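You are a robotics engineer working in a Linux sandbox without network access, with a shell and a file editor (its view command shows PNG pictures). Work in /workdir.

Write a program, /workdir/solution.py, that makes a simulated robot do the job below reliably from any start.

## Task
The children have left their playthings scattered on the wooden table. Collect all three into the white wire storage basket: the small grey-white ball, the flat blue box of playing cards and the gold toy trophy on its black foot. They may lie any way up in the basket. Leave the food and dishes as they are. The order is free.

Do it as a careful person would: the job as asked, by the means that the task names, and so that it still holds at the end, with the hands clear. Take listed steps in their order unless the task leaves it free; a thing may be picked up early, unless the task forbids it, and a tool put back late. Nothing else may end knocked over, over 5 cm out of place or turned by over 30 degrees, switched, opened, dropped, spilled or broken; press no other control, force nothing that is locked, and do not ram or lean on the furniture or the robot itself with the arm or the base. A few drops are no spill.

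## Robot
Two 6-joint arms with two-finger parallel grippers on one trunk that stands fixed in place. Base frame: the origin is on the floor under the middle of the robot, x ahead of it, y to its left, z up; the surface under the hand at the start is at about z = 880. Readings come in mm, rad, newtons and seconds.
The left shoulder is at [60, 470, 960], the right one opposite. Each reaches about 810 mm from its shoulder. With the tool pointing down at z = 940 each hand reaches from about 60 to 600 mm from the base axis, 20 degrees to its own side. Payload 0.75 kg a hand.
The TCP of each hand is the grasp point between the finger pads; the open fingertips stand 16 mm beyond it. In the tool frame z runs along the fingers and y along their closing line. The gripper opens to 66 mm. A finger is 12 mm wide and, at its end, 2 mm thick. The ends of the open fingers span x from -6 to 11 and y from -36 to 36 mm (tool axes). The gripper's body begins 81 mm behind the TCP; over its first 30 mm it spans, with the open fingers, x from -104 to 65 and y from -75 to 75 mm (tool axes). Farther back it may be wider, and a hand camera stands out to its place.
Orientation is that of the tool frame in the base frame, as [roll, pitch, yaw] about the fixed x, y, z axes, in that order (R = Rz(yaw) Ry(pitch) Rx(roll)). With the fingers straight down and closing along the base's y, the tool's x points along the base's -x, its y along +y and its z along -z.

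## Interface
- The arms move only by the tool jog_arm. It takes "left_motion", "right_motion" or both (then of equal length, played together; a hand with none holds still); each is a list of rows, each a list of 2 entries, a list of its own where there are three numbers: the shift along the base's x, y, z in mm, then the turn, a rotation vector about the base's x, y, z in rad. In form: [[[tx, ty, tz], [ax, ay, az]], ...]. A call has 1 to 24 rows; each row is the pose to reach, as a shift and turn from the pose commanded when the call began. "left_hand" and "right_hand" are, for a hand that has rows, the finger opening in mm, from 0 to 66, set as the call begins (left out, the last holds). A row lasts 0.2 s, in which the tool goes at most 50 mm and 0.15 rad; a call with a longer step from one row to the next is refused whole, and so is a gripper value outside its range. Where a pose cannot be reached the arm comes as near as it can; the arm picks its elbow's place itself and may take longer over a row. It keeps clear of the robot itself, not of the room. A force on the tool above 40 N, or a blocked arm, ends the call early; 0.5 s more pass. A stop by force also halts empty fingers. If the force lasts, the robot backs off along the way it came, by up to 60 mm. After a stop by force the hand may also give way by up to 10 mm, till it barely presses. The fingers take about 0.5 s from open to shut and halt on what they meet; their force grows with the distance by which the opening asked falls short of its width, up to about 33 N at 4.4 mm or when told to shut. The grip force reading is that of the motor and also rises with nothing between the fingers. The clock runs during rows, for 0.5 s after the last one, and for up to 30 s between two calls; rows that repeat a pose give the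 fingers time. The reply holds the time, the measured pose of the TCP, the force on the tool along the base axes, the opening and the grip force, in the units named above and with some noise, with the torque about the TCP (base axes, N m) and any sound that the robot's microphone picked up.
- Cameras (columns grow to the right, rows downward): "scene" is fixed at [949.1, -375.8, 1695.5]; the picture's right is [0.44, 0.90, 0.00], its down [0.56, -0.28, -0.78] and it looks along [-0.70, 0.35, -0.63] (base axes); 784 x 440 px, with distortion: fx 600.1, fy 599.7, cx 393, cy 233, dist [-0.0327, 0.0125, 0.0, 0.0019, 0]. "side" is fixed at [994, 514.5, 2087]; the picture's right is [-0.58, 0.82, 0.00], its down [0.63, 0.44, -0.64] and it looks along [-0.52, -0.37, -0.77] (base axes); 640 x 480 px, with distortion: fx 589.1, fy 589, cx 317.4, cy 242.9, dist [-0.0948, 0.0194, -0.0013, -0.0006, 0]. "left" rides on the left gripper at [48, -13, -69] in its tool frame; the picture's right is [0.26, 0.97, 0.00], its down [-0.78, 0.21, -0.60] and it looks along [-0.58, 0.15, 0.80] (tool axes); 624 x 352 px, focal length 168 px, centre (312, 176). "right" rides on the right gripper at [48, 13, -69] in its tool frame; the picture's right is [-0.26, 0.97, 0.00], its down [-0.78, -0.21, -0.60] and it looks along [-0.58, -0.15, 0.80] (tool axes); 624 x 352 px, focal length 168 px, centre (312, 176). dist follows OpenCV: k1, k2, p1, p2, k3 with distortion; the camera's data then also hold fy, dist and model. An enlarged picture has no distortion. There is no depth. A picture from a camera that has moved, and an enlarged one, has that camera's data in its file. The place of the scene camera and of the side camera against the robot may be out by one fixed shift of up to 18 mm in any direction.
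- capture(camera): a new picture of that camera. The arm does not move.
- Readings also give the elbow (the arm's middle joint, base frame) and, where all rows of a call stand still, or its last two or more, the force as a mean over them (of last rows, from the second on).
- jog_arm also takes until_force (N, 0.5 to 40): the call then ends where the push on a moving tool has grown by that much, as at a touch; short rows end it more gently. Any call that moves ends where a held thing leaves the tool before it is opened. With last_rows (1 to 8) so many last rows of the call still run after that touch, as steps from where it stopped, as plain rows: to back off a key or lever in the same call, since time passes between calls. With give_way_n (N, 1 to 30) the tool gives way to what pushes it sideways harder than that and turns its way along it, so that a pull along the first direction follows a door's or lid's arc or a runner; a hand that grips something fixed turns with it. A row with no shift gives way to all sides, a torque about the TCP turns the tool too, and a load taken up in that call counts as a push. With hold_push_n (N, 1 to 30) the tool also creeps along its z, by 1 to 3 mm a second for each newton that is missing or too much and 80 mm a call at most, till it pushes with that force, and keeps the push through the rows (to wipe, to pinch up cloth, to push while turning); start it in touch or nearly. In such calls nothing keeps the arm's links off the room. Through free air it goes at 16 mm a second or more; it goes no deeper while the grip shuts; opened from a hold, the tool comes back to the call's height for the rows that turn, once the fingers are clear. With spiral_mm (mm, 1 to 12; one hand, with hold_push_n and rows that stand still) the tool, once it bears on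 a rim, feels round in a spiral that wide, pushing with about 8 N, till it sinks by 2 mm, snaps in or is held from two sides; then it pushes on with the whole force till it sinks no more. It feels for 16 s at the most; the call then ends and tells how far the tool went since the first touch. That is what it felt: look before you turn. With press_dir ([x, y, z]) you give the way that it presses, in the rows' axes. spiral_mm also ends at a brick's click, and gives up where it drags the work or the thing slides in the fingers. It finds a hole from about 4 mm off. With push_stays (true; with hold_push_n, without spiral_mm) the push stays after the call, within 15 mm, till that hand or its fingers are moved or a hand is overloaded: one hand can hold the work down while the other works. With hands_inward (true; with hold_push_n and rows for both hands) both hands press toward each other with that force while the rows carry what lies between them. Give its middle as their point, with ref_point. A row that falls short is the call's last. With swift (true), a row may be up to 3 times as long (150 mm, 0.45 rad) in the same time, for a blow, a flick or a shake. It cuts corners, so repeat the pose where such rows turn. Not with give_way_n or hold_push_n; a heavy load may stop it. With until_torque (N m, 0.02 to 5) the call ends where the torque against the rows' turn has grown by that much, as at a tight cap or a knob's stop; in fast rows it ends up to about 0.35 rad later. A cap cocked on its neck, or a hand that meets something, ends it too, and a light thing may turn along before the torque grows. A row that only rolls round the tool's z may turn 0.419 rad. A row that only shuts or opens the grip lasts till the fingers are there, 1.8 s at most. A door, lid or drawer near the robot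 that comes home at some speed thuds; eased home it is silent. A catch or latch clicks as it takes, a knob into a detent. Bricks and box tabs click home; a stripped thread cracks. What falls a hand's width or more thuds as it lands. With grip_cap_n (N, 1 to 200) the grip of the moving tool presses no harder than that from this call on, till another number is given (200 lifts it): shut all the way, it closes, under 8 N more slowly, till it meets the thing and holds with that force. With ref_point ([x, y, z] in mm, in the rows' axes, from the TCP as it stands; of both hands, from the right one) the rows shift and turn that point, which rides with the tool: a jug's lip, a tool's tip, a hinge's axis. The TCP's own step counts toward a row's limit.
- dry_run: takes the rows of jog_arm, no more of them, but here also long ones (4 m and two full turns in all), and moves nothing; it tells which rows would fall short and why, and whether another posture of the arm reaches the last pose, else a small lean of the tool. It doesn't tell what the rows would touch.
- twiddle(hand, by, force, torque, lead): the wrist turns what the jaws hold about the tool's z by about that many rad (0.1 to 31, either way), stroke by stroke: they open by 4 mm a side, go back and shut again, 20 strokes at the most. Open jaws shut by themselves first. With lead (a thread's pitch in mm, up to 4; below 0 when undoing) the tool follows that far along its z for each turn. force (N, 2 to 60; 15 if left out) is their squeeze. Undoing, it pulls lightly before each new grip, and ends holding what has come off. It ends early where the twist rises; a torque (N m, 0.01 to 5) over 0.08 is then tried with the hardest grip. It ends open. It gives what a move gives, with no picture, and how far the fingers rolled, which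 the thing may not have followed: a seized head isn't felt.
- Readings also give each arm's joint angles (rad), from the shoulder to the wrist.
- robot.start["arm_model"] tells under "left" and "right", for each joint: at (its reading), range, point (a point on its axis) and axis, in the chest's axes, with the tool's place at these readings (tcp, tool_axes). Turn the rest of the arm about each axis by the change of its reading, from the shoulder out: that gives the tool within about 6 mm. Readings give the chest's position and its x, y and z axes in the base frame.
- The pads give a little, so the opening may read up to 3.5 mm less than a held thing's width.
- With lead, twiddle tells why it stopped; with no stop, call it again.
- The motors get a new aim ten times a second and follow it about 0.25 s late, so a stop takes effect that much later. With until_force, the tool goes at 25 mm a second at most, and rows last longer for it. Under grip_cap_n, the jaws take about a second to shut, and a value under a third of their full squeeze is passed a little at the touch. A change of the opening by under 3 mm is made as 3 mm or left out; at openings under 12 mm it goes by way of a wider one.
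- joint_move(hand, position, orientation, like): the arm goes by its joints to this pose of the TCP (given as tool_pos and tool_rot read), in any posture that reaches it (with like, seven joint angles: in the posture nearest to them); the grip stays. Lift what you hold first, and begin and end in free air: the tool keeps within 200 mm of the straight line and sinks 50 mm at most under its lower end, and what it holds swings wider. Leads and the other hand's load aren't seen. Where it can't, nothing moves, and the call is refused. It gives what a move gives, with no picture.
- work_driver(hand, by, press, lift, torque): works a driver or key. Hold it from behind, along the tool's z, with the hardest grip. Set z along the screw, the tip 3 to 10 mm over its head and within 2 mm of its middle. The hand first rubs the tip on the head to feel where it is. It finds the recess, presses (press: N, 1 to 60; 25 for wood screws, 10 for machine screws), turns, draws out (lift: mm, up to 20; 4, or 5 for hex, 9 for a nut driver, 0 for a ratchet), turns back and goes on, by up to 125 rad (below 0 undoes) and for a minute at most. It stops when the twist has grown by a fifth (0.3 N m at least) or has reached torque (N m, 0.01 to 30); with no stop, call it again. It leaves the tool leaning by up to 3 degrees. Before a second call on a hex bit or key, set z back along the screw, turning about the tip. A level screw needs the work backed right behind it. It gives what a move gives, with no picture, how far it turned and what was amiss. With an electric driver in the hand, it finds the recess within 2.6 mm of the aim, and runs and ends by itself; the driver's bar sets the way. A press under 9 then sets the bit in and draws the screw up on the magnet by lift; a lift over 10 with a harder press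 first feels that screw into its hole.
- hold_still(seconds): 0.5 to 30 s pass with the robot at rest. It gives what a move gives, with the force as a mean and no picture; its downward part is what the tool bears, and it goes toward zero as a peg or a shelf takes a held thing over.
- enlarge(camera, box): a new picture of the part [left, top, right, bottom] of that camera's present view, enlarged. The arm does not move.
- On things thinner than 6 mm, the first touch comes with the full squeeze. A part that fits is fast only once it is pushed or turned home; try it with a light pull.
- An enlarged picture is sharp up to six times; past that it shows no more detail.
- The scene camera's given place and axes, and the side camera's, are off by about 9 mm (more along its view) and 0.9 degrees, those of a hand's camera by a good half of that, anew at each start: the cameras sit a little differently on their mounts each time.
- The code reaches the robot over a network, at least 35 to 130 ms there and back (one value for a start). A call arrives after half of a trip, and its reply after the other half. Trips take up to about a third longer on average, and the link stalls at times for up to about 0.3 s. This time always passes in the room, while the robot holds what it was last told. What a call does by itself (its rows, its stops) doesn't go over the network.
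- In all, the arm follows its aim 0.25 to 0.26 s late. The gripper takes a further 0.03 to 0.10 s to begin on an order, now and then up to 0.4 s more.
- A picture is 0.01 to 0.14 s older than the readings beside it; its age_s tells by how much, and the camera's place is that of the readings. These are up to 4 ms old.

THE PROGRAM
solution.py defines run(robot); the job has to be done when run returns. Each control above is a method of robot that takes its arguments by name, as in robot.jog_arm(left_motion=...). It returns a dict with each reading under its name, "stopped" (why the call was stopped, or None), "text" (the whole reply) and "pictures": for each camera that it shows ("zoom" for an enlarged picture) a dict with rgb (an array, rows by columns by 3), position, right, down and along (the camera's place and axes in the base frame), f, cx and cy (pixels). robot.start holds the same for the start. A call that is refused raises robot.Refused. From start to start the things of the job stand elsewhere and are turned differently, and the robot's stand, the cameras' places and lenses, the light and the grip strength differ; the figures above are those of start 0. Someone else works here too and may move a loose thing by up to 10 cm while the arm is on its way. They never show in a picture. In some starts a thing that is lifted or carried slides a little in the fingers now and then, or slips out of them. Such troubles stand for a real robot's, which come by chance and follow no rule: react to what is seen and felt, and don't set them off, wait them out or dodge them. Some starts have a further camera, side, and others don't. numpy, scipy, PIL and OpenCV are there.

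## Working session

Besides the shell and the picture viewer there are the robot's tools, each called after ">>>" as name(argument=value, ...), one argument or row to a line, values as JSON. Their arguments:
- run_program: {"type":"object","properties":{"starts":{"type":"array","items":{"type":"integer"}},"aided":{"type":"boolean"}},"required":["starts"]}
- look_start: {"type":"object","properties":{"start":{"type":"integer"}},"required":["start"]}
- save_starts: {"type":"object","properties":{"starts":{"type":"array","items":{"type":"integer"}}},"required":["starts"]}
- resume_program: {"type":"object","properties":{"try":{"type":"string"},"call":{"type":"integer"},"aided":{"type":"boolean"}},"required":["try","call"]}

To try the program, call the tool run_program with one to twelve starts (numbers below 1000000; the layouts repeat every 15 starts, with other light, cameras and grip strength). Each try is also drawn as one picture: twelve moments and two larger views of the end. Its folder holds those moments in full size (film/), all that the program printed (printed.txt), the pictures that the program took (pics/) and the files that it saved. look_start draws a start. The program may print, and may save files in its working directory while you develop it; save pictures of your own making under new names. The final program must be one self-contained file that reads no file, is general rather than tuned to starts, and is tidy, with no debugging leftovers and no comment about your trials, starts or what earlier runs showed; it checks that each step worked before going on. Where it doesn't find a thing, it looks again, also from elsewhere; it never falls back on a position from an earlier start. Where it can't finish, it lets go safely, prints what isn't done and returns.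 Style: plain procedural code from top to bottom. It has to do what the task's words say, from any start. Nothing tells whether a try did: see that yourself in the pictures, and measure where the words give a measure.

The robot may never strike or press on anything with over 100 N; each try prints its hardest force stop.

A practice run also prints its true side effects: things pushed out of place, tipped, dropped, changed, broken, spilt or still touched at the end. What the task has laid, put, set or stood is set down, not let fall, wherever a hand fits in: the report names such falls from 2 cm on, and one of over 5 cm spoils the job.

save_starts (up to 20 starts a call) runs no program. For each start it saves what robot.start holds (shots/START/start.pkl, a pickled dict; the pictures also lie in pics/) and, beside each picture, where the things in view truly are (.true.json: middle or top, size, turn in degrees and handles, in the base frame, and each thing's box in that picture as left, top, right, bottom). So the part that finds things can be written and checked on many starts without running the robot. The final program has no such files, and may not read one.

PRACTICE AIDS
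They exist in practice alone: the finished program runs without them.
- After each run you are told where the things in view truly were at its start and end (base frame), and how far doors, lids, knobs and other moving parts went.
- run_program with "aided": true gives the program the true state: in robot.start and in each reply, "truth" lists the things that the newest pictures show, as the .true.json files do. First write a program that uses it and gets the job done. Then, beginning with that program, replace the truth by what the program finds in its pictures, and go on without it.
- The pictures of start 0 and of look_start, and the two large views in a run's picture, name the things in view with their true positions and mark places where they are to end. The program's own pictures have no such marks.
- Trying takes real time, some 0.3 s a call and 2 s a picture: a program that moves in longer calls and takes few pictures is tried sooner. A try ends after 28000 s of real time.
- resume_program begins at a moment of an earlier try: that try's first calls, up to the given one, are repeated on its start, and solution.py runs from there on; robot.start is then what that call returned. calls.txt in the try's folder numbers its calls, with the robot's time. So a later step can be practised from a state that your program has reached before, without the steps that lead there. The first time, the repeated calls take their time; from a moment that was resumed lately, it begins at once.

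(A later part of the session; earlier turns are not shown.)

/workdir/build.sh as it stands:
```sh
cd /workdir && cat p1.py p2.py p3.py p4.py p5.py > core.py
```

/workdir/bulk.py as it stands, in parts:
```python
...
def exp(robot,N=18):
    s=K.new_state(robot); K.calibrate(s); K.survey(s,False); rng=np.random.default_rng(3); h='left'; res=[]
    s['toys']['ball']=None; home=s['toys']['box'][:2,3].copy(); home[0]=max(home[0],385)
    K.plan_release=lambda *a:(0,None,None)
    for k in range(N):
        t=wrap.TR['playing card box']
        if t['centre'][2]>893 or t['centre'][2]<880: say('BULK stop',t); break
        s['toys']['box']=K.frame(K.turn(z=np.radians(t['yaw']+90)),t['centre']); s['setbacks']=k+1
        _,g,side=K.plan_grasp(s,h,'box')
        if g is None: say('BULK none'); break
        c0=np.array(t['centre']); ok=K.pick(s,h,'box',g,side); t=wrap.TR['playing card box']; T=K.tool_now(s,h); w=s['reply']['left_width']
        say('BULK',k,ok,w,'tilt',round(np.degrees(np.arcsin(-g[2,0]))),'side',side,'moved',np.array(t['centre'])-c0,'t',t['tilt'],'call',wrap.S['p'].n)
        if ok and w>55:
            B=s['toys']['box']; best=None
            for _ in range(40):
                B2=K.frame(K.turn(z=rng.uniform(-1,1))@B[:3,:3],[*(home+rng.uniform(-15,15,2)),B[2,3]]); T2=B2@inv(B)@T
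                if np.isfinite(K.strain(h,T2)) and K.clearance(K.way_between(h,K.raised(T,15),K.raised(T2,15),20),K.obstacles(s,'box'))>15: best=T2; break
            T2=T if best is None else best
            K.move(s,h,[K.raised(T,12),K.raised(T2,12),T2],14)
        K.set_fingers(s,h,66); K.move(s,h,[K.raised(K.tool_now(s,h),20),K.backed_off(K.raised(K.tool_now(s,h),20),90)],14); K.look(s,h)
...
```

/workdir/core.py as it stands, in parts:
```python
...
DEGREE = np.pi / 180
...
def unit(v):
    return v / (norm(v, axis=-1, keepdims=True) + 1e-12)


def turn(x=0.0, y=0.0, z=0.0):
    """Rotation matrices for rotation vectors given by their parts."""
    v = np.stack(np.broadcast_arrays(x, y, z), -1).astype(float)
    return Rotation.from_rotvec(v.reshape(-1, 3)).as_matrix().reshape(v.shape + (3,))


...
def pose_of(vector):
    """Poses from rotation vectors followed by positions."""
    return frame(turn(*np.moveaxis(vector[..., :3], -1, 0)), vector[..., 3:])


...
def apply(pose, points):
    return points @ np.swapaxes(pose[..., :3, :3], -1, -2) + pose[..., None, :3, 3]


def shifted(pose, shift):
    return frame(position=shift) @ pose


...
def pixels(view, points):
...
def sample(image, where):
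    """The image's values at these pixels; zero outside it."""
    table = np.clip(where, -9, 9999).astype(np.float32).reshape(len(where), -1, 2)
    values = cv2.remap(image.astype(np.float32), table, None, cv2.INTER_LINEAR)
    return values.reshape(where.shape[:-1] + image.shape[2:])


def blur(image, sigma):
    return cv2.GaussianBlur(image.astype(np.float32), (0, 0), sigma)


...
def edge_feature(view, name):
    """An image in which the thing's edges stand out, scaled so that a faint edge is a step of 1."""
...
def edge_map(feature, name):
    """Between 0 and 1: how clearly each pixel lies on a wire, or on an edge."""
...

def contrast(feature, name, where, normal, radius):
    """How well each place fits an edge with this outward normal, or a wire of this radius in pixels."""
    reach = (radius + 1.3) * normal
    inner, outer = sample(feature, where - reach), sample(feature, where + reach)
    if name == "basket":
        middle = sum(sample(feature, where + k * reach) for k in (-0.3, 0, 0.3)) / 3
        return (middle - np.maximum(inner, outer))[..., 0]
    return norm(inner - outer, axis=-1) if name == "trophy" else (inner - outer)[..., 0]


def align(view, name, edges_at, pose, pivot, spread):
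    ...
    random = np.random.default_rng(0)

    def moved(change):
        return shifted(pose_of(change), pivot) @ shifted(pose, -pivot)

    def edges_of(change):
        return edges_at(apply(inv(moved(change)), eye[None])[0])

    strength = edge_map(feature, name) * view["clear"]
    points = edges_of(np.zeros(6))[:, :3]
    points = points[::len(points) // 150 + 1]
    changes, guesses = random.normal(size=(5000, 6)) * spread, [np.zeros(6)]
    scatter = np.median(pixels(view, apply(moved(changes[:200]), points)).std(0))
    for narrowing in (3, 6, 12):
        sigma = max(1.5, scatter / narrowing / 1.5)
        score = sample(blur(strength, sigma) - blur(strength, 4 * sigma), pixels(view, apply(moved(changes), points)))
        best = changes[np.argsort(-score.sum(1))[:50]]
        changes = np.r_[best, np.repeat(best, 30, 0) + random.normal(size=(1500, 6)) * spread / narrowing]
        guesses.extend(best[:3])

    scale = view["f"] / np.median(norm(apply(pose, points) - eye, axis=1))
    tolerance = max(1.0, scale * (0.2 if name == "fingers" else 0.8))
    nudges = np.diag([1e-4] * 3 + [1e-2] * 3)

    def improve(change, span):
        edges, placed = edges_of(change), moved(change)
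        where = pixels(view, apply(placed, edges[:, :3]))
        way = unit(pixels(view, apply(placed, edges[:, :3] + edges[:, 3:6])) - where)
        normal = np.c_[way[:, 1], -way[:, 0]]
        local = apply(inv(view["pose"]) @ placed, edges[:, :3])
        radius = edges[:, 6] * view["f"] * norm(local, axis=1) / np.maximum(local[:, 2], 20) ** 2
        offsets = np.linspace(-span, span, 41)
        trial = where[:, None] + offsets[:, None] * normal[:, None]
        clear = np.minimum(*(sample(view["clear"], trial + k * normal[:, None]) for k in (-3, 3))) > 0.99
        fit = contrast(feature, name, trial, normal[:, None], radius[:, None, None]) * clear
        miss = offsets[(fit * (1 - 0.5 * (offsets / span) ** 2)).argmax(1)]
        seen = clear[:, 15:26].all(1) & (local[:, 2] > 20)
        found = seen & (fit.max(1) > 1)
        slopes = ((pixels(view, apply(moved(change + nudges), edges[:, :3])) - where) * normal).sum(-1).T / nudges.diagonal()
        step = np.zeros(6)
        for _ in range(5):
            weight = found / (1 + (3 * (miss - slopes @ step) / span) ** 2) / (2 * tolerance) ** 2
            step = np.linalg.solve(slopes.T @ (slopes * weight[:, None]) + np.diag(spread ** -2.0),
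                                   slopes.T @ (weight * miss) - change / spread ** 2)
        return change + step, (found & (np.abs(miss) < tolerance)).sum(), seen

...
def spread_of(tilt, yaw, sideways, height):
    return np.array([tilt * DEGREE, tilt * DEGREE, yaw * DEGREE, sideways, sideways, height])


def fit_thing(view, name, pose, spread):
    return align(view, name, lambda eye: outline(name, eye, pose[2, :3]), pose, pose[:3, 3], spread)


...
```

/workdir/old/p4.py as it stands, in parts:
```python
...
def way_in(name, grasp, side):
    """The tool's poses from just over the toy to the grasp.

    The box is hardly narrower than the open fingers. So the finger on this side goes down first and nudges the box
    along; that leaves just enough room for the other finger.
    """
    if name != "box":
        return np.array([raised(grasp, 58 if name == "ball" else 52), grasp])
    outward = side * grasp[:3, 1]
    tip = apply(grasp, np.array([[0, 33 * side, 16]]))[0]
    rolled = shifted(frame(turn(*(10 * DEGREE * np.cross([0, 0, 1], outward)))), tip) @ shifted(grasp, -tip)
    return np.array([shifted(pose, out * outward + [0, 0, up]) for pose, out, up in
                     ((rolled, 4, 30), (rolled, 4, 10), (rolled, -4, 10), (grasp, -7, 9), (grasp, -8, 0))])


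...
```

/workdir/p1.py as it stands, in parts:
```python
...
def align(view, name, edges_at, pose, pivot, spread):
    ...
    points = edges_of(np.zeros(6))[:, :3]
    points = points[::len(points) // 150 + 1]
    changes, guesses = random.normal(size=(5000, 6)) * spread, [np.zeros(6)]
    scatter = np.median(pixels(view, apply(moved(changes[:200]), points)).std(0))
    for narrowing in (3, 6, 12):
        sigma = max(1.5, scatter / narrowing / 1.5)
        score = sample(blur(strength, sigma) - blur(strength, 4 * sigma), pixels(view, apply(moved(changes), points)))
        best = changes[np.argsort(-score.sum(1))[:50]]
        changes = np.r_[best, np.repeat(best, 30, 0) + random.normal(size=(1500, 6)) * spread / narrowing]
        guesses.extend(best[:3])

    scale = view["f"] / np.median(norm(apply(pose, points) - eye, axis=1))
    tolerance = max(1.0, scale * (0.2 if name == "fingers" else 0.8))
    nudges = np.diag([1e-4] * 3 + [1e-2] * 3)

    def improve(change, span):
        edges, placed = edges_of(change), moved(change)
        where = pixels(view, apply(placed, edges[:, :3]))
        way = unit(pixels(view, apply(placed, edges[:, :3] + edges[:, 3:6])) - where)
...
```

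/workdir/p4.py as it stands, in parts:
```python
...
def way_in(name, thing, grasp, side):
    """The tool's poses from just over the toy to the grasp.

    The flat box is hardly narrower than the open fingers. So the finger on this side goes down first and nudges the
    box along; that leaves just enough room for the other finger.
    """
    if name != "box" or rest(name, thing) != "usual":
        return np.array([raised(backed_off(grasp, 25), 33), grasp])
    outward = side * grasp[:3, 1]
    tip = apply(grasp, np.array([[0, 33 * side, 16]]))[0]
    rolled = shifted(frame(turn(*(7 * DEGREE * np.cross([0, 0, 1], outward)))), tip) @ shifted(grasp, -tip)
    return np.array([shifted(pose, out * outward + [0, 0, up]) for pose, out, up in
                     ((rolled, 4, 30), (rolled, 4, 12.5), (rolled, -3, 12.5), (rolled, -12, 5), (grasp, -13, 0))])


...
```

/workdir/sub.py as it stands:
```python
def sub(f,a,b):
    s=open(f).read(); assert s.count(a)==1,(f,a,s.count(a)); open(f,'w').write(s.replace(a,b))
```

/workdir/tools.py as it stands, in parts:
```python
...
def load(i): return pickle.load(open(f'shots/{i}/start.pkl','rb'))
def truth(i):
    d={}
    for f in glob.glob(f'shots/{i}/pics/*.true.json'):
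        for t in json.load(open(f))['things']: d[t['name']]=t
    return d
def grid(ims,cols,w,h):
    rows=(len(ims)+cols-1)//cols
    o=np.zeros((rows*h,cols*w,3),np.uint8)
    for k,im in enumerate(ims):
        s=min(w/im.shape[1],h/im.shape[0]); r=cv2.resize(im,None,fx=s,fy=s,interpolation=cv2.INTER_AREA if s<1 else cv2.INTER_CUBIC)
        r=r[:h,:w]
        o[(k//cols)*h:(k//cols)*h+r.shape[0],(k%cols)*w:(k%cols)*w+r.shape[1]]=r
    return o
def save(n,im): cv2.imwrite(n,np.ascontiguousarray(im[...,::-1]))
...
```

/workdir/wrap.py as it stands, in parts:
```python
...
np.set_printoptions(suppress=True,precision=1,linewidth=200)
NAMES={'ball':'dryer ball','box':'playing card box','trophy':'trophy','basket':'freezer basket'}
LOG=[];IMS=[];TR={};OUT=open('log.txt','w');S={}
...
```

```bash
cd /workdir && python3 - <<'E'
from sub import sub
sub('p4.py',"turn(*(7 * DEGREE * np.cross","turn(*(11 * DEGREE * np.cross")
sub('p4.py',"((rolled, 4, 30), (rolled, 4, 12.5), (rolled, -3, 12.5), (rolled, -12, 5), (grasp, -13, 0))","((rolled, 4, 30), (rolled, 4, 10), (rolled, -4, 10), (grasp, -7, 9), (grasp, -8, 0))")
E
sh build.sh && OMP_NUM_THREADS=1 python3 tmp/t4.py; cat tools.py | head -60; cat runs/013_start1/log.txt | tail -60
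```

```text
0 | 4s | ba 3  y30 t-0)>6  y96 t15) u[-60.   3.] b0.83 | bo 3 y-96 t10)>3 y-84 t10) u[45.  2.] b0.75 | tr 16 y-15 t20)>29 y-84 t20) u[135.   2.] b0.73
1 | 2s | ba 3 -90 t-10)>1 8 y75 t5) u[75.  2.] b0.80 | box NONE slide 50 (366,210,912 y180 t-40) [ 31.82 -31.82   0.  ] | tr 6 y-30 t30)>8 y-60 t30) u[-75.   2.] b0.79
2 | 4s | ba 3  y30 t10)>6  y75 t10) u[60.  2.] b0.78 | bo 7 -154 t20)>4 y-90 t20) u[-30.   2.] b0.89 | tr 7 105 t-20)>10 y90 t-20) u[-120.    2.] b0.67
3 | 2s | ba 1  y-0 t-0)>1  y87 t-0) u[90.  3.] b0.75 | bo 3 y-67 t20)>4 y-78 t20) u[-30.   2.] b0.74 | tr 8 y-15 t10)>14 y-78 t10) u[-135.    2.] b0.73
4 | 3s | ba 1  y15 t10)>2  y99 t10) u[-75.   2.] b0.71 | bo 2 y-18 t20)>3 y-81 t20) u[30.  2.] b0.74 | tr 9 120 t-20)>10 y99 t-20) u[120.   2.] b0.72
5 | 3s | ba 1  y15 t10)>2  y75 t10) u[75.  2.] b0.80 | bo 5 y-51 t30)>5 y-90 t30) u[-30.   2.] b0.72 | tr 9 y-30 t10)>17 y-75 t10) u[-120.    2.] b0.68
6 | 6s | ba 2  y15 t10)>4  y75 t10) u[75.  3.] b0.71 | bo 9 y-90 t30)>11 y-90 t30) u[-30.   2.] b0.70 | tr 18 105 t-30)>24 y90 t-30) u[-120.    2.] b0.57
7 | 3s | ba 1  y15 t10)>2  y75 t10) u[75.  2.] b0.80 | bo 11 -152 t-0)>16 y-75 t12) u[-45.   2.] b0.74 | tr 20 y-30 t20)>37 y-90 t20) u[-135.    2.] b0.70
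8 | 4s | ba 3  y30 t20)>4  y99 t20) u[-60.   2.] b0.77 | box NONE slide 30 (477,337,915 y15 t20) [-80.   0.   0.] | bo 4 y-87 t10)>5 y-81 t10) u[30.  2.] b0.81 | tr 11 165 t-20)>9 y99 t-20) u[120.   3.] b0.90
9 | 4s | ba 4  y30 t20)>7  y84 t20) u[60.  2.] b0.68 | bo 2  y34 t10)>3 y-66 t10) u[-45.   2.] b0.93 | tr 24  y-0 t20)>46 y-66 t20) u[-120.    2.] b0.87
10 | 2s | ba 0  y-0 t-0)>1  y74 t-0) u[-90.   2.] b0.78 | bo 4 y-77 t20)>5 y-91 t20) u[30.  2.] b0.78 | tr 15 120 t-30)>19 y89 t-30) u[120.   3.] b0.67
11 | 3s | ba 2  y30 t10)>3  y75 t10) u[75.  2.] b0.76 | bo 3 y-16 t30)>3 y-90 t30) u[-15.   3.] b0.93 | tr 8 y-15 t10)>7 y-60 t10) u[-105.    2.] b0.83
12 | 5s | ba 3  y30 t10)>6  y75 t10) u[60.  3.] b0.76 | bo 7 y-73 t30)>7 y-90 t30) u[-30.   3.] b0.67 | tr 11 y-30 t10)>21 y-75 t10) u[-120.    3.] b0.58
13 | 5s | ba 6  y30 t30)>7  y90 t30) u[45.  3.] b0.73 | bo 3  y31 t20)>5 y-90 t20) u[-45.   2.] b0.95 | tr 28 y-60 t30)>50 y-60 t30) u[-90.   2.] b0.73
14 | 3s | ba 2 y15 t-10)>4  y80 t20) u[60.  2.] b0.78 | bo 3  y14 t-0)>5 y-85 t-0) u[-45.   2.] b0.77 | tr 20  y-0 t20)>38 -100 t20) u[-135.    2.] b0.69
import pickle,json,glob,numpy as np,cv2
def load(i): return pickle.load(open(f'shots/{i}/start.pkl','rb'))
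def truth(i):
    d={}
    for f in glob.glob(f'shots/{i}/pics/*.true.json'):
        for t in json.load(open(f))['things']: d[t['name']]=t
    return d
def grid(ims,cols,w,h):
    rows=(len(ims)+cols-1)//cols
    o=np.zeros((rows*h,cols*w,3),np.uint8)
    for k,im in enumerate(ims):
        s=min(w/im.shape[1],h/im.shape[0]); r=cv2.resize(im,None,fx=s,fy=s,interpolation=cv2.INTER_AREA if s<1 else cv2.INTER_CUBIC)
        r=r[:h,:w]
        o[(k//cols)*h:(k//cols)*h+r.shape[0],(k%cols)*w:(k%cols)*w+r.shape[1]]=r
    return o
def save(n,im): cv2.imwrite(n,np.ascontiguousarray(im[...,::-1]))
def draw(K,view,edges,pose,col=(255,0,0),im=None):
    im=view['rgb'].copy() if im is None else im
    for q in K.pixels(view,K.apply(pose,edges[:,:3])):
        if abs(q).max()<5000: cv2.circle(im,tuple(int(v) for v in np.round(q*16)),14,col,-1,cv2.LINE_AA,4)
    return im
np.set_printoptions(suppress=True,precision=2,linewidth=200)
CONFIRM box left
 plan_grasp left box cost 45 (436,185,896 y-32 t10 u-0.99) -1 0.9s
  #95 fit box q1.00 seen1.00 d[-0.1 -0.1 -0.  -0.4  0.4  0.3] (437,185,887 y148 t-0 u1.00) [true [436, 186, 890] y58.0 t0]
  #96 l mv (432,180,932 y-32 t10 u-0.97) e[-3.1  1.4  2.5] F[ 3. -2.  7.] w65.9  
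  #97 fit box q1.00 seen1.00 d[-0.1 -0.1 -0.1 -0.3  0.5  0.2] (437,185,887 y148 t0 u1.00) [true [436, 186, 890] y58.0 t0]
  #102 l mv (439,193,897 y-32 t10 u-0.98) e[-0.1  0.9  2.6] F[ 4. -2.  7.] w65.9  
  #103 l fingers 0 -> 63.2 grip 21.8
PICK box True
  #104 l mv (439,194,922 y-32 t10 u-0.98) e[ 1.1 -0.7  2.3] F[ -0.  -0. -10.] w63.2  [true [442, 193, 917] y57.0 t1]
  #105 l mv (439,194,1087 y-32 t10 u-0.98) e[ 2.7 -0.7 -3.1] F[-17.  12. -12.] w63.2  [true [443, 193, 1077] y58.0 t0]
  #106 l mv (396,-20,1105 y-60 t32 u-0.85) e[ 3.9  1.  -1.4] F[-17.  23. -16.] w63.2  [true [402, -22, 1097] y30.0 t22]
 search ball 1.76 (400,-180,911 y-0 t-0 u1.00) [true [405, -184, 918] y-163.0 t41]
  #111 l mv (424,-68,958 y-60 t32 u-0.85) e[-1.3 -0.3  8.4] F[ 2. -3.  7.] w63.2  [true [425, -72, 960] y29.0 t23]
 search ball 2.23 (420,-192,911 y-0 t-0 u1.00) [true [405, -184, 918] y-163.0 t41]
  #116 l mv (424,-71,955 y-60 t33 u-0.84) e[-1.2  1.6 -1.4] F[-10.  14.  -1.] w63.2  [true [425, -73, 948] y30.0 t23]
  #117 l mv (426,-74,944 y-60 t33 u-0.84) e[-1.9  2.4 -3.3] F[-15.  21.  -2.] w63.2  [true [427, -75, 934] y30.0 t22]
  #118 l mv (428,-77,933 y-60 t32 u-0.84) e[-1.6  3.4 -3.9] F[-16.  24.  -2.] w63.2  [true [429, -77, 923] y30.0 t22]
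  #119 l mv (430,-80,921 y-60 t32 u-0.85) e[-2.   2.7 -2.8] F[-15.  24.  -2.] w63.2  [true [431, -81, 913] y30.0 t22]
  #120 l fingers 66 -> 65.9 grip 0.1
  #121 l mv (429,-78,941 y-60 t32 u-0.85) e[-1.   0.1  0.5] F[-1.  1. -9.] w65.9  [true [433, -84, 896] y31.0 t0]
  #122 l mv (415,-53,1004 y-60 t32 u-0.85) e[ 2.6 -1.1  1.3] F[ 17. -26.   4.] w65.9  [true [433, -84, 896] y31.0 t0]
  #123 fit box q1.00 seen1.00 d[ 17.9  10.4   1.1   3.3  -2.7 -16.8] (435,-86,893 y122 t1 u1.00) [true [433, -84, 896] y31.0 t0]
  #124 l mv (396,-20,1105 y-60 t32 u-0.85) e[ 1.8 -0.1  0.3] F[ 2. -4. -7.] w65.9  [true [433, -84, 896] y31.0 t0]
PUT box True (435,-86,893 y122 t1 u1.00) [true [433, -84, 896] y31.0 t0]
SURVEY False
 search ball 3.21 (420,-196,911 y-0 t-0 u1.00) [true [405, -184, 918] y-163.0 t41]
 search box 2.91 (440,-92,890 y120 t-0 u1.00) [true [433, -84, 896] y31.0 t0]
 search trophy 1.35 (384,296,955 y-0 t-0 u1.00) [true [382, 306, 955] y-84.0 t0]
  #131 fit trophy q0.94 seen1.00 d[-0.  -0.8  0.  -0.7  9.5  1.1] (383,305,956 y-0 t-1 u1.00) [true [382, 306, 955] y-84.0 t0]
CONFIRM trophy left
 plan_grasp left trophy cost 12 (383,305,1013 y-120 t-20 u-0.94) 1 1.2s
  #133 fit trophy q0.88 seen1.00 d[ 0.  -0.   0.  -0.6 -0.7 -0.2] (383,305,956 y-0 t-1 u1.00) [true [382, 306, 955] y-84.0 t0]
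  #134 l mv (378,297,1069 y-120 t-20 u-0.94) e[-2.3  5.9  0.2] F[ 13. -10.   8.] w65.9  
  #135 fit trophy q0.90 seen1.00 d[-0.   0.  -0.  -0.   0.7 -0.8] (383,305,955 y-0 t-1 u1.00) [true [382, 306, 955] y-84.0 t0]
  #138 l mv (383,305,1012 y-120 t-20 u-0.94) e[-2.2  0.1 -1.3] F[ 1. -2.  8.] w65.9  
  #139 l fingers 0 -> 56.7 grip 22.4
PICK trophy True
  #140 l mv (380,306,1035 y-120 t-20 u-0.94) e[-1.  -0.2 -5.3] F[  1.   1. -13.] w56.7  [true [380, 306, 975] y-84.0 t1]
  #141 l mv (380,306,1200 y-120 t-20 u-0.94) e[ 4.3 -4.3 -0.6] F[-15.  11. -22.] w56.7  [true [385, 302, 1144] y-84.0 t0]
  #144 l mv (390,85,1202 y105 t-40 u-0.77) e[ 0.3 -1.8 -4.3] F[ 4. -1.  7.] w56.7  [true [395, 64, 1147] y144.0 t22]
 search ball 3.17 (424,-192,911 y-0 t-0 u1.00) [true [405, -184, 918] y-163.0 t41]
 search box 1.94 (436,-84,890 y120 t-0 u1.00) [true [433, -84, 896] y31.0 t0]
  #149 l mv (408,21,1052 y105 t-23 u-0.92) e[3.2 2.3 4.7] F[-15.  18. -12.] w56.7  [true [413, 17, 1003] y143.0 t7]
 search ball 2.56 (400,-180,911 y-0 t-0 u1.00) [true [405, -184, 918] y-163.0 t41]
 search box 2.46 (432,-80,890 y120 t-0 u1.00) [true [433, -84, 896] y31.0 t0]
  #154 l mv (411,19,1047 y106 t-22 u-0.93) e[2.1 2.  5.7] F[-18.  22. -15.] w56.7  [true [415, 15, 998] y143.0 t6]
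  #155 l mv (411,14,1037 y106 t-21 u-0.93) e[1.9 2.5 4.6] F[-8. 10. -6.] w56.7  [true [415, 12, 987] y143.0 t5]
  #156 l mv (412,10,1027 y106 t-20 u-0.94) e[0.5 3.1 2.7] F[-18.  22. -13.] w56.7  [true [413, 12, 974] y147.0 t4]
  #157 l mv (412,6,1017 y105 t-20 u-0.94) e[2.  2.3 5.9] F[-18.  22. -11.] w56.4  [true [414, 8, 967] y147.0 t4]
  #158 l fingers 66 -> 65.9 grip 0.0
  #159 l mv (414,7,1046 y106 t-19 u-0.94) e[ 0.2  2.4 10. ] F[-19.  23. -13.] w65.9  [true [416, 3, 961] y147.0 t0]
  #160 l mv (401,43,1105 y106 t-29 u-0.87) e[-1.3 -0.4  1.7] F[ 18. -19.  10.] w65.9  [true [416, 3, 961] y147.0 t0]
  #161 fit trophy q0.84 seen1.00 d[ 1.2  2.4 -0.   1.  -2.5 -5.9] (413,4,963 y-134 t-1 u1.00) [true [416, 3, 961] y147.0 t0]
  #162 l mv (390,85,1202 y105 t-40 u-0.77) e[ 2.7 -1.5 -4.6] F[-1. -1. -9.] w65.9  [true [416, 3, 961] y147.0 t0]
PUT trophy True (413,4,963 y-134 t-1 u1.00) [true [416, 3, 961] y147.0 t0]
SURVEY False
 search ball 3.00 (420,-196,911 y-0 t-0 u1.00) [true [405, -184, 918] y-163.0 t41]
 search box 1.92 (432,-84,890 y120 t-0 u1.00) [true [433, -84, 896] y31.0 t0]
 search trophy 1.75 (424,0,955 y-0 t-0 u1.00) [true [416, 3, 961] y147.0 t0]
END maxF 33
```

View /workdir/start0/pics/000_scene.png

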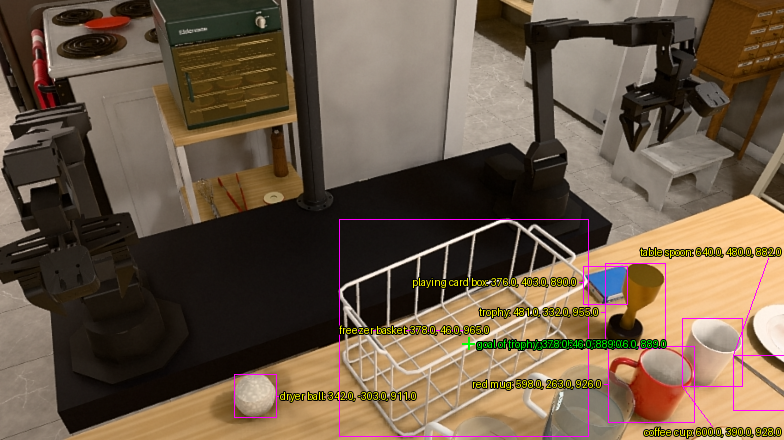

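```bash
cd /workdir && cat > tmp/lay.py <<'E'
import sys; sys.path.insert(0,'/workdir')
from tools import *
import core as K
ims=[]
for i in range(15):
    t=truth(i); im=np.full((300,700,3),255,np.uint8)
    def px(p): return np.round(np.stack([350-np.asarray(p)[...,1]/2,300-(np.asarray(p)[...,0]-200)/2],-1)).astype(np.int32)
    for n,x in t.items():
        c=np.array(x['centre']); 
        if 'size' not in x: continue
        s=np.array(x['size']); a=np.radians(x.get('yaw',0) or 0)
        R=np.array([[np.cos(a),-np.sin(a)],[np.sin(a),np.cos(a)]])
        P=c[:2]+(np.array([[1,1],[1,-1],[-1,-1],[-1,1]])*s[:2]/2)@R.T
        col={'playing card box':(0,0,255),'trophy':(200,150,0),'dryer ball':(0,150,0),'freezer basket':(0,0,0)}.get(n,(200,200,200))
        if n in('trophy','dryer ball'): cv2.circle(im,tuple(int(v) for v in px(c)),15,col,1)
        else: cv2.polylines(im,[px(P)],True,col,1)
    for s in(1,-1): cv2.circle(im,tuple(int(v) for v in px([60,470*s])),250,(255,200,200),1)
    cv2.putText(im,str(i),(5,25),0,.8,(255,0,0),2); cv2.rectangle(im,(0,0),(699,299),(0,0,0),1); ims.append(im)
    print(i,[(n[:4],[int(v) for v in t[n]['centre'][:2]],t[n]['yaw']) for n in('freezer basket','dryer ball','playing card box','trophy')])
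save('tmp/lay.png',grid(ims,3,560,240))
E
python3 tmp/lay.py
```

```text
0 [('free', [378, 46], 6.0), ('drye', [342, -303], 163.0), ('play', [376, 403], -6.0), ('trop', [481, 332], -136.0)]
1 [('free', [405, -100], -180.0), ('drye', [443, -366], 83.0), ('play', [376, 210], 61.0), ('trop', [382, 306], -84.0)]
2 [('free', [405, 50], -180.0), ('drye', [358, -269], 68.0), ('play', [362, 332], -64.0), ('trop', [428, 481], 152.0)]
3 [('free', [374, -84], -168.0), ('drye', [385, -481], -27.0), ('play', [314, 364], 23.0), ('trop', [428, 340], 45.0)]
4 [('free', [369, -41], 9.0), ('drye', [345, -416], -79.0), ('play', [322, 262], -108.0), ('trop', [452, 333], -44.0)]
5 [('free', [405, -50], -180.0), ('drye', [451, -387], 73.0), ('play', [336, 374], -141.0), ('trop', [366, 266], 175.0)]
6 [('free', [455, -50], -180.0), ('drye', [350, -370], -108.0), ('play', [353, 322], -180.0), ('trop', [428, 216], 97.0)]
7 [('free', [405, -50], -180.0), ('drye', [358, -390], 92.0), ('play', [316, 242], -62.0), ('trop', [440, 255], 8.0)]
8 [('free', [377, 16], 9.0), ('drye', [494, -290], -107.0), ('play', [482, 338], -177.0), ('trop', [510, 434], 3.0)]
9 [('free', [364, 67], -171.0), ('drye', [484, -246], 131.0), ('play', [354, 395], -56.0), ('trop', [487, 458], 116.0)]
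10 [('free', [374, -62], -1.0), ('drye', [339, -446], 5.0), ('play', [317, 359], 13.0), ('trop', [492, 271], 74.0)]
11 [('free', [405, 0], -180.0), ('drye', [327, -314], -107.0), ('play', [363, 377], -106.0), ('trop', [469, 366], 60.0)]
12 [('free', [455, 0], -180.0), ('drye', [436, -297], -100.0), ('play', [388, 433], 17.0), ('trop', [380, 317], -172.0)]
13 [('free', [405, 50], -180.0), ('drye', [438, -217], 42.0), ('play', [367, 473], 121.0), ('trop', [495, 314], -172.0)]
14 [('free', [370, 67], 170.0), ('drye', [421, -368], -109.0), ('play', [346, 368], 104.0), ('trop', [486, 478], 91.0)]
```

View /workdir/tmp/lay.png

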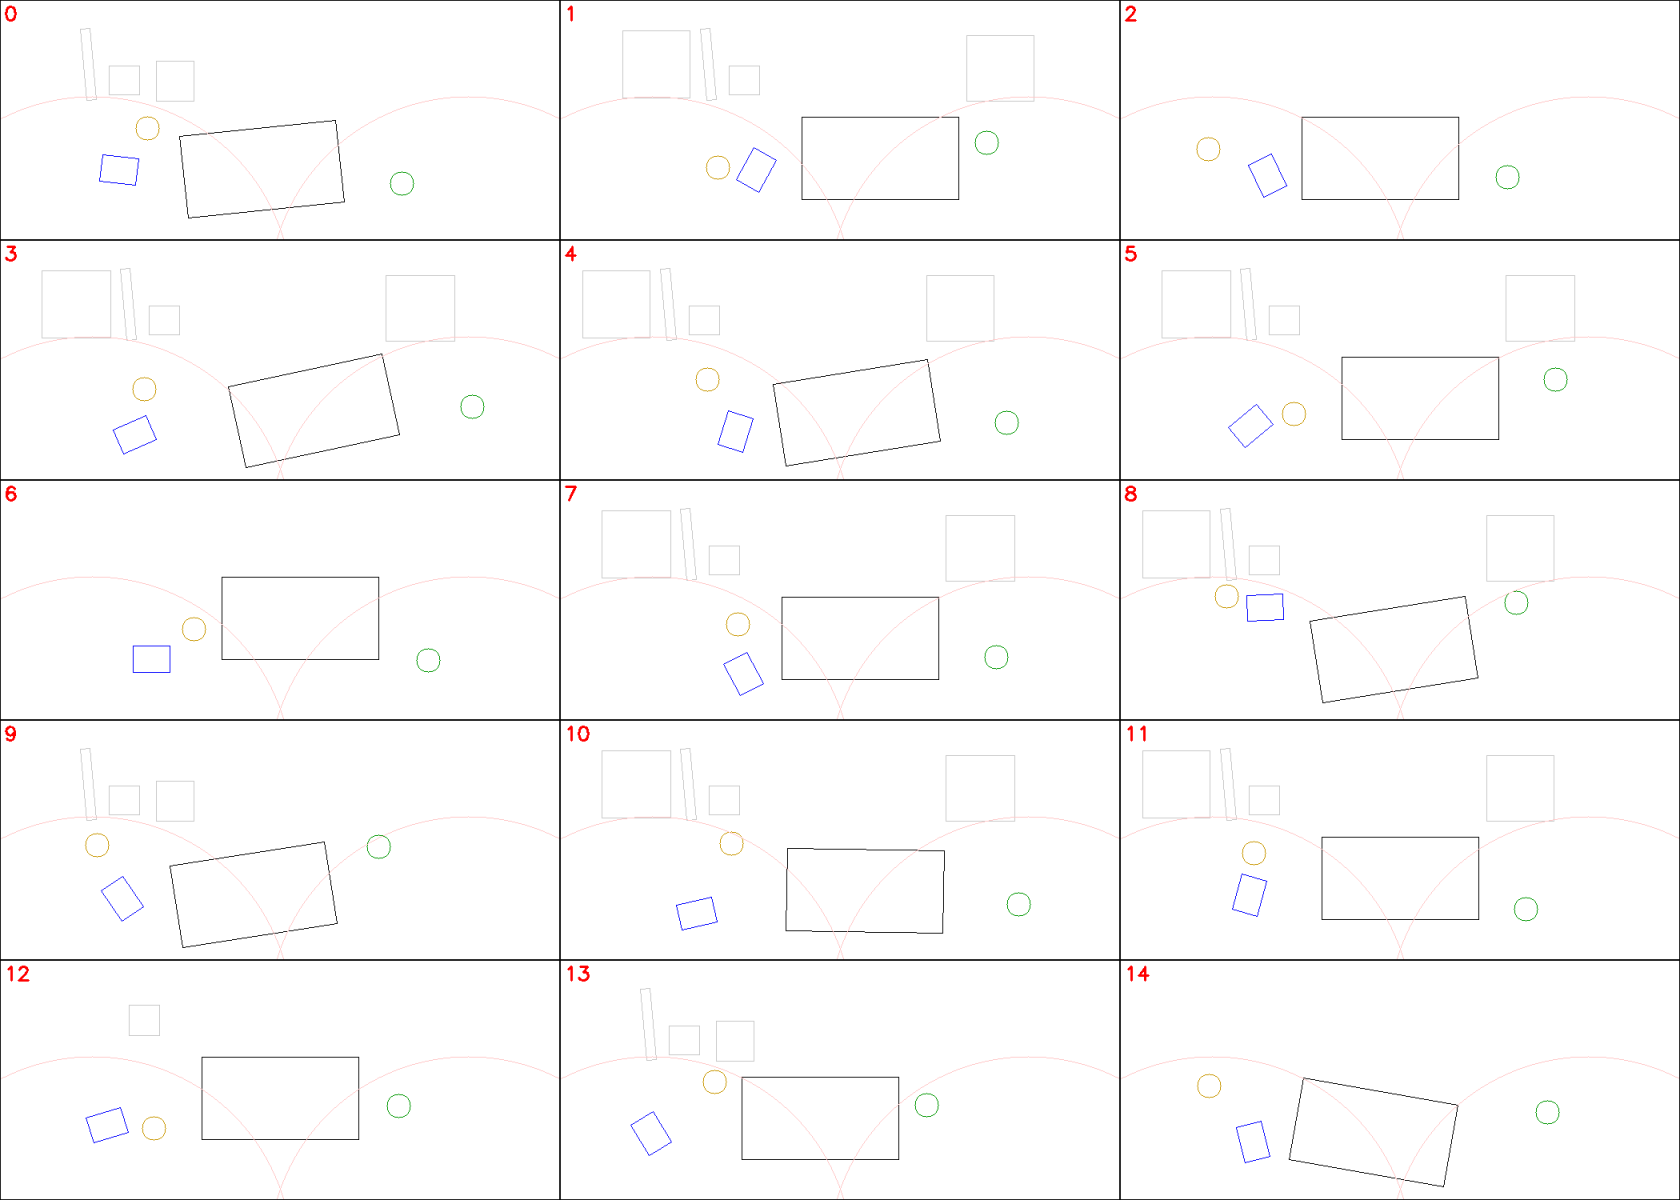

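```bash
cd /workdir && cp p?.py old/ && grep -n -E "search trophy|fit trophy|CONFIRM|SURVEY|PUT" runs/013_start0/log.txt | tail -42 | cut -c1-170; ls runs/013_start0 | head -20
```

```text
61:CONFIRM box left
83:PUT box True (370,104,894 y96 t-0 u1.00) [true [368, 105, 896] y6.0 t0]
84:SURVEY False
87: search trophy 2.18 (484,328,955 y-0 t-0 u1.00) [true [481, 332, 955] y-136.0 t0]
88:  #110 fit trophy q0.97 seen1.00 d[-0.4 -0.6 -0.   0.2  2.3  1.8] (484,330,957 y-0 t-1 u1.00) [true [481, 332, 955] y-136.0 t0]
89:CONFIRM trophy left
91:  #112 fit trophy q0.92 seen1.00 d[ 0.1 -0.1  0.  -0.5  0.4 -0.3] (484,331,956 y-0 t-1 u1.00) [true [481, 332, 955] y-136.0 t0]
93:  #114 fit trophy q0.95 seen1.00 d[ 0.1 -0.1  0.   0.9 -0.1 -0.8] (485,331,956 y-0 t-1 u1.00) [true [481, 332, 955] y-136.0 t0]
111:  #136 fit trophy q0.40 seen0.85 d[ -1.    1.7  -0.   -6.5   0.3 -10.4] (358,165,974 y-54 t-1 u1.00) [true [363, 178, 976] y160.0 t14]
113:PUT trophy True (364,164,985 y-54 t-1 u1.00) [true [363, 180, 976] y160.0 t13]
114:SURVEY False
117: search trophy 0.91 (368,176,955 y-0 t-0 u1.00) [true [363, 181, 976] y160.0 t12]
118:  #144 fit trophy q0.52 seen1.00 d[-0.1  0.  -0.  -2.3 20.6  0.8] (366,197,962 y0 t0 u1.00) [true [363, 181, 976] y160.0 t12]
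119:  #145 fit trophy q0.45 seen1.00 d[  9.7 -12.4  -0.  -16.  -22.4  10.8] (352,154,972 y1 t-12 u0.96) [true [363, 181, 976] y160.0 t12]
120:CONFIRM trophy None
121:SURVEY True
124: search trophy 1.22 (580,-352,910 y105 t90 u0.00) [true [363, 181, 976] y160.0 t12]
125:  #166 fit trophy q0.35 seen1.00 d[-0.1 -0.   9.2 -5.9 -1.5  2.1] (574,-353,912 y114 t90 u-0.00) [true [363, 181, 976] y160.0 t12]
126:  #167 fit trophy q0.45 seen1.00 d[-22.7  -6.7  -2.9   3.5   1.9 -18.1] (583,-350,892 y102 t66 u-0.40) [true [363, 181, 976] y160.0 t12]
127:CONFIRM trophy None
128:SURVEY True
131: search trophy 0.77 (332,200,910 y120 t90 u0.00) [true [363, 181, 976] y160.0 t12]
132:  #188 fit trophy q0.50 seen0.95 d[  0.    0.   -0.4  -4.4 -39.6   0.7] (328,160,917 y120 t90 u0.00) [true [363, 181, 976] y160.0 t12]
133:  #189 fit trophy q0.43 seen1.00 d[  0.7   0.3   3.8  -7.3 -38.9  11.2] (325,161,928 y124 t89 u0.01) [true [363, 181, 976] y160.0 t12]
134:CONFIRM trophy None
135:SURVEY True
138: search trophy 0.80 (408,104,910 y-45 t90 u0.00) [true [363, 181, 976] y160.0 t12]
139:  #210 fit trophy q0.54 seen1.00 d[-0.4 -0.4 -0.5 13.2 19.2  3.2] (421,123,920 y-46 t89 u0.01) [true [363, 181, 976] y160.0 t12]
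140:  #211 fit trophy q0.49 seen1.00 d[ -3.5  -3.7  -2.2  23.3  16.7 -10.2] (431,121,906 y-47 t85 u0.09) [true [363, 181, 976] y160.0 t12]
141:CONFIRM trophy None
142:SURVEY True
145: search trophy 0.80 (356,148,955 y-0 t-0 u1.00) [true [363, 181, 976] y160.0 t12]
146:  #232 fit trophy q0.48 seen1.00 d[ 0.3 -1.7 -0.  -1.9 -5.8 -2.8] (354,142,959 y0 t-2 u1.00) [true [363, 181, 976] y160.0 t12]
147:  #233 fit trophy q0.60 seen0.93 d[  4.9  -0.8  -0.  -17.7  -4.8  -4.2] (338,143,957 y0 t-1 u1.00) [true [363, 181, 976] y160.0 t12]
148:CONFIRM trophy left
149:SURVEY False
152: search trophy 0.67 (320,228,910 y135 t90 u0.00) [true [363, 181, 976] y160.0 t12]
153:  #240 fit trophy q0.48 seen1.00 d[  0.1   0.2   7.9  -4.8 -23.4  -0. ] (315,205,910 y143 t90 u0.00) [true [363, 181, 976] y160.0 t12]
154:  #241 fit trophy q0.48 seen1.00 d[ 10.9   7.7  19.5   6.4 -19.1 -37.7] (326,209,872 y154 t77 u0.22) [true [363, 181, 976] y160.0 t12]
155:CONFIRM trophy None
156:SURVEY True
159: search trophy 1.15 (380,220,910 y75 t90 u0.00) [true [363, 181, 976] y160.0 t12]
calls.txt
film
film.png
fits.png
log.pkl
log.txt
pics
printed.txt
solution.py
```

```bash
cd /workdir && cat > tmp/v1.py <<'E'
import sys; sys.path.insert(0,'/workdir')
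from tools import *
import core as K
L=pickle.load(open('runs/013_start0/log.pkl','rb'))
F=[x for x in L if x[0]=='fit' and x[1]=='trophy']
print(len(F))
ims=[]
for x in F[3:5]+F[8:9]+F[12:13]:
    v=x[2]; ims.append(v['rgb']); ims.append((K.edge_map(K.edge_feature(v,'trophy'),'trophy')*255).astype(np.uint8)[...,None].repeat(3,2))
save('tmp/v1.png',grid(ims,2,624,352))
E
python3 tmp/v1.py
```

```text
16
```

View /workdir/tmp/v1.png

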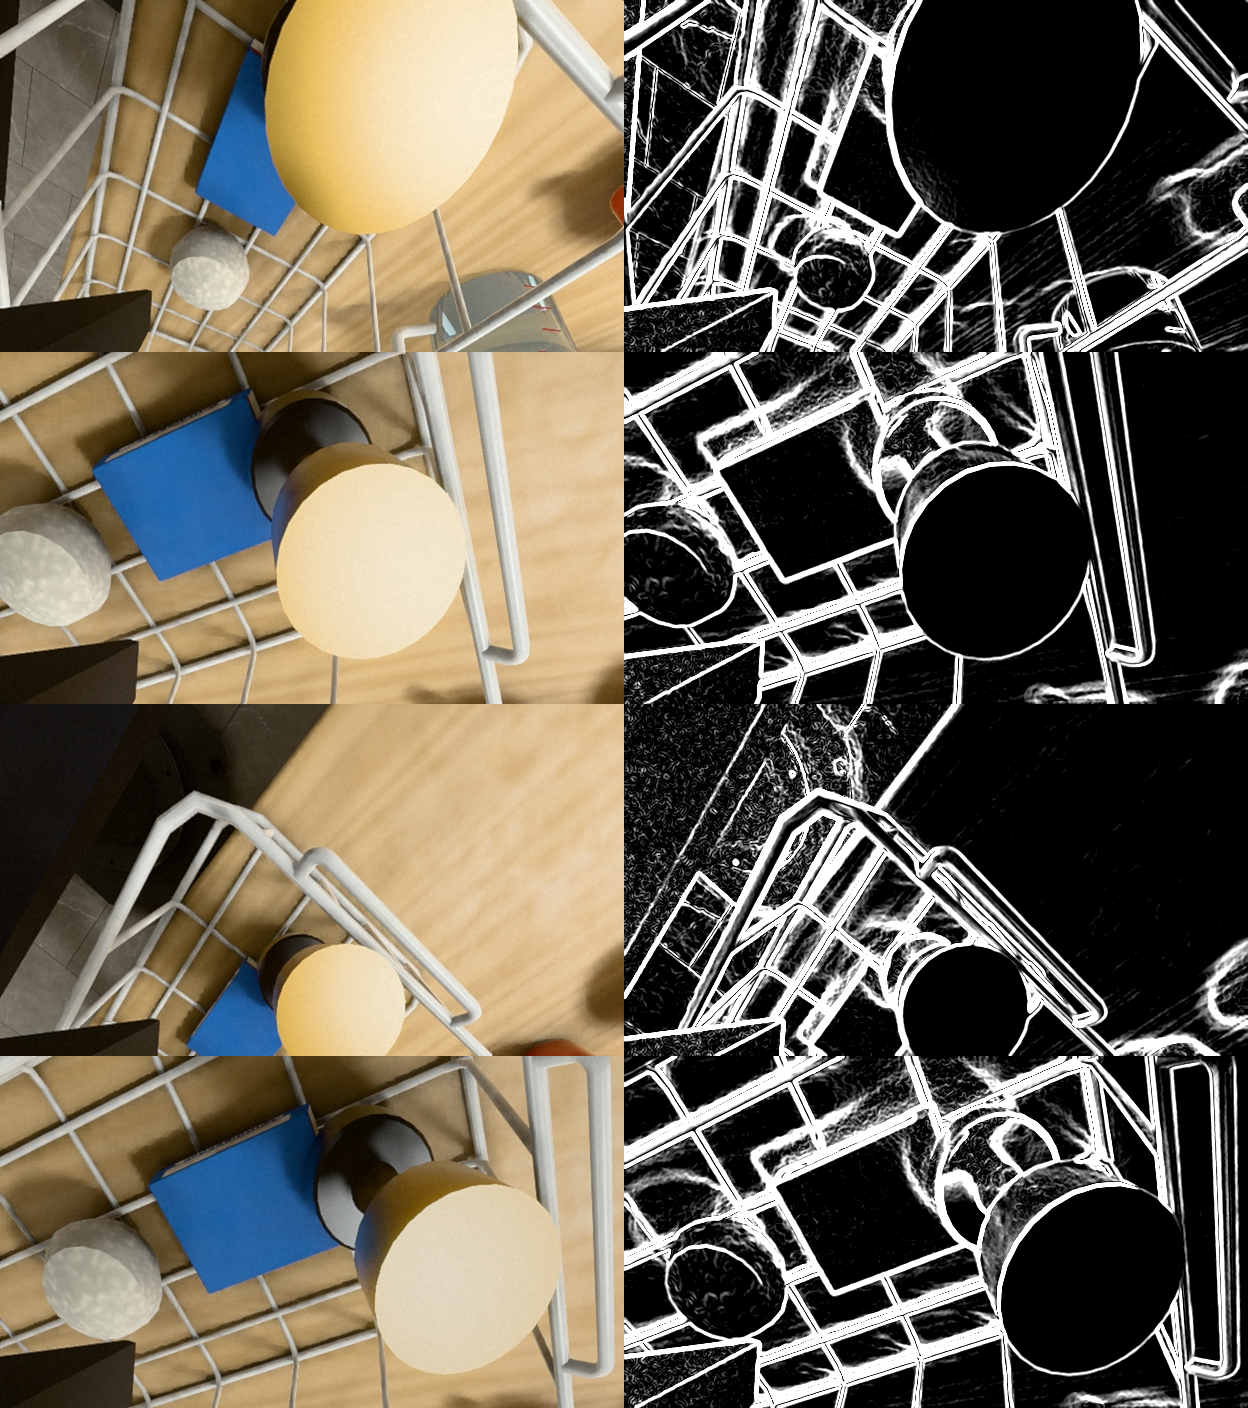

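```bash
cd /workdir && python3 - <<'E'
from sub import sub
sub('p1.py','''    strength = edge_map(feature, name) * view["clear"]
    points = edges_of(np.zeros(6))[:, :3]
    points = points[::len(points) // 150 + 1]
    changes, guesses = random.normal(size=(5000, 6)) * spread, [np.zeros(6)]
    scatter = np.median(pixels(view, apply(moved(changes[:200]), points)).std(0))
    for narrowing in (3, 6, 12):
        sigma = max(1.5, scatter / narrowing / 1.5)
        score = sample(blur(strength, sigma) - blur(strength, 4 * sigma), pixels(view, apply(moved(changes), points)))
        best = changes[np.argsort(-score.sum(1))[:50]]
''','''    def projected(edges, change):
        where = pixels(view, apply(moved(change), edges[:, :3]))
        way = unit(pixels(view, apply(moved(change), edges[:, :3] + edges[:, 3:6])) - where)
        return where, way[..., ::-1] * [1, -1]

    field = edge_field(feature) * view["clear"][..., None]
    points = edges_of(np.zeros(6))[:, :3]
    changes, guesses = random.normal(size=(5000, 6)) * spread, [np.zeros(6)]
    scatter = np.median(pixels(view, apply(moved(changes[:200]), points)).std(0))
    for narrowing in (3, 6, 12):
        edges = edges_of(guesses[-3:][0])
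        where, normal = projected(edges[::len(edges) // 120 + 1], changes)
        score = sample(blur(field, max(1.5, scatter / narrowing / 1.5)), where) * doubled(normal)
        best = changes[np.argsort(-score.sum((1, 2)))[:50]]
''')
sub('p1.py','''        where = pixels(view, apply(placed, edges[:, :3]))
        way = unit(pixels(view, apply(placed, edges[:, :3] + edges[:, 3:6])) - where)
        normal = np.c_[way[:, 1], -way[:, 0]]
''','''        where, normal = projected(edges, change)
''')
sub('p1.py','''def contrast(''','''def doubled(way):
    """Directions at twice their angle, so that opposite ones count as the same."""
    return np.stack([way[..., 0] ** 2 - way[..., 1] ** 2, 2 * way[..., 0] * way[..., 1]], -1)


def edge_field(feature):
    """For each pixel the doubled direction across the edge that it lies on, of length up to 1."""
    slope = np.stack(np.gradient(feature, axis=(1, 0)), -1)
    field = doubled(slope).sum(2)
    return unit(field) * np.clip(np.sqrt(norm(field, axis=-1, keepdims=True)) - 0.3, 0, 1)


def contrast(''')
E
cp core.py tmp/core_old.py; sh build.sh
cat > tmp/v2.py <<'E'
import sys,time; sys.path.insert(0,'/workdir'); sys.path.insert(0,'/workdir/tmp')
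from tools import *
import core as K, core_old as O
from multiprocessing import Pool
L=[]
for f in sorted(glob.glob('runs/013*/log.pkl')):
    L+=[x for x in pickle.load(open(f,'rb')) if x[0]=='fit' and x[1] in K.TOYS and x[6][1]>.8]
A=pickle.load(open('runs/013_start0/log.pkl','rb')); F=[x for x in A if x[0]=='fit' and x[1]=='trophy']
def job(i):
    x=L[i]; n=x[1]; P=x[6][0]; rng=np.random.default_rng(i); out=[]
    for k in range(2):
        sp=K.spread_of(14,10 if n=='box' else .01,14,16) if k else K.spread_of(1,6 if n=='box' else .01,9,3)
        d=rng.normal(size=6)*sp; G=K.shifted(K.pose_of(d),P[:3,3])@K.shifted(P,-P[:3,3])
        for M in(O,K):
            t=time.time(); Q,q,s=M.fit_thing(x[2],n,G,sp); out+=[q>.6 and np.linalg.norm((Q-P)[:3,3])<8,q>.6 and np.linalg.norm((Q-P)[:3,3])>=8]
    return n,out
if __name__=='__main__':
    for x in F[3:6]+F[8:]:
        print([(round(r[1],2),r[0][:3,3].round()) for r in(M.fit_thing(x[2],'trophy',x[3],x[5]) for M in(O,K))],x[5][3])
    with Pool(2) as p: R=p.map(job,range(len(L)))
    for n in K.TOYS: r=np.array([o for m,o in R if m==n]); print(n,len(r),r.sum(0))
E
time OMP_NUM_THREADS=1 python3 tmp/v2.py
```

```text
[(np.float64(0.4), array([358., 165., 974.])), (np.float64(0.35), array([366., 171., 977.]))] 6.0
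[(np.float64(0.52), array([366., 197., 962.])), (np.float64(0.6), array([365., 197., 963.]))] 9.0
[(np.float64(0.45), array([352., 154., 972.])), (np.float64(0.58), array([356., 201., 952.]))] 14.0
[(np.float64(0.5), array([328., 160., 917.])), (np.float64(0.53), array([325., 160., 916.]))] 9.0
[(np.float64(0.43), array([325., 161., 928.])), (np.float64(0.46), array([327., 161., 928.]))] 14.0
[(np.float64(0.54), array([421., 123., 920.])), (np.float64(0.54), array([421., 123., 919.]))] 9.0
[(np.float64(0.49), array([431., 121., 906.])), (np.float64(0.66), array([418., 103., 915.]))] 14.0
[(np.float64(0.48), array([354., 142., 959.])), (np.float64(0.51), array([338., 140., 959.]))] 9.0
[(np.float64(0.6), array([338., 143., 957.])), (np.float64(0.58), array([350., 143., 942.]))] 14.0
[(np.float64(0.48), array([315., 205., 910.])), (np.float64(0.45), array([303., 222., 910.]))] 9.0
[(np.float64(0.48), array([326., 209., 872.])), (np.float64(0.45), array([316., 223., 907.]))] 14.0
ball 11 [11  0 11  0 11  0 11  0]
box 23 [23  0 23  0 23  0 22  1]
trophy 15 [15  0 15  0 12  0 13  1]
real	0m29.418s
user	0m44.204s
sys	0m2.036s
```

```bash
cd /workdir && cp p1.py tmp/p1_oriented.py && python3 - <<'E'
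from sub import sub
sub('p1.py','''    for narrowing in (3, 6, 12):
        edges = edges_of(guesses[-3:][0])
''','''    for narrowing in (3, 4.5, 7, 10, 15):
        edges = edges_of(guesses[-2:][0])
''')
sub('p1.py','''        changes = np.r_[best, np.repeat(best, 30, 0) + random.normal(size=(1500, 6)) * spread / narrowing]
        guesses.extend(best[:3])
''','''        steps = (random.choice(best, 1200) - random.choice(best, 1200)) / 2 + random.normal(size=(1200, 6)) * spread / narrowing / 2
        changes = np.r_[best, np.repeat(best, 24, 0) + steps]
        guesses.extend(best[:2])
''')
E
sh build.sh; time OMP_NUM_THREADS=1 python3 tmp/v2.py | sed 's/np.float64//g; s/array//g'
```

```text
[((0.4), ([358., 165., 974.])), ((0.38), ([366., 170., 976.]))] 6.0
[((0.52), ([366., 197., 962.])), ((0.59), ([365., 197., 963.]))] 9.0
[((0.45), ([352., 154., 972.])), ((0.38), ([369., 175., 966.]))] 14.0
[((0.5), ([328., 160., 917.])), ((0.51), ([327., 160., 917.]))] 9.0
[((0.43), ([325., 161., 928.])), ((0.58), ([361., 158., 884.]))] 14.0
[((0.54), ([421., 123., 920.])), ((0.53), ([422., 124., 919.]))] 9.0
[((0.49), ([431., 121., 906.])), ((0.56), ([430.,  95., 900.]))] 14.0
[((0.48), ([354., 142., 959.])), ((0.56), ([336., 124., 960.]))] 9.0
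[((0.6), ([338., 143., 957.])), ((0.59), ([346., 120., 951.]))] 14.0
[((0.48), ([315., 205., 910.])), ((0.49), ([306., 229., 911.]))] 9.0
[((0.48), ([326., 209., 872.])), ((0.43), ([327., 221., 918.]))] 14.0
ball 11 [11  0 11  0 11  0 11  0]
box 23 [23  0 23  0 23  0 22  1]
trophy 15 [15  0 15  0 12  0 14  1]
real	0m31.174s
user	0m47.016s
sys	0m2.193s
```

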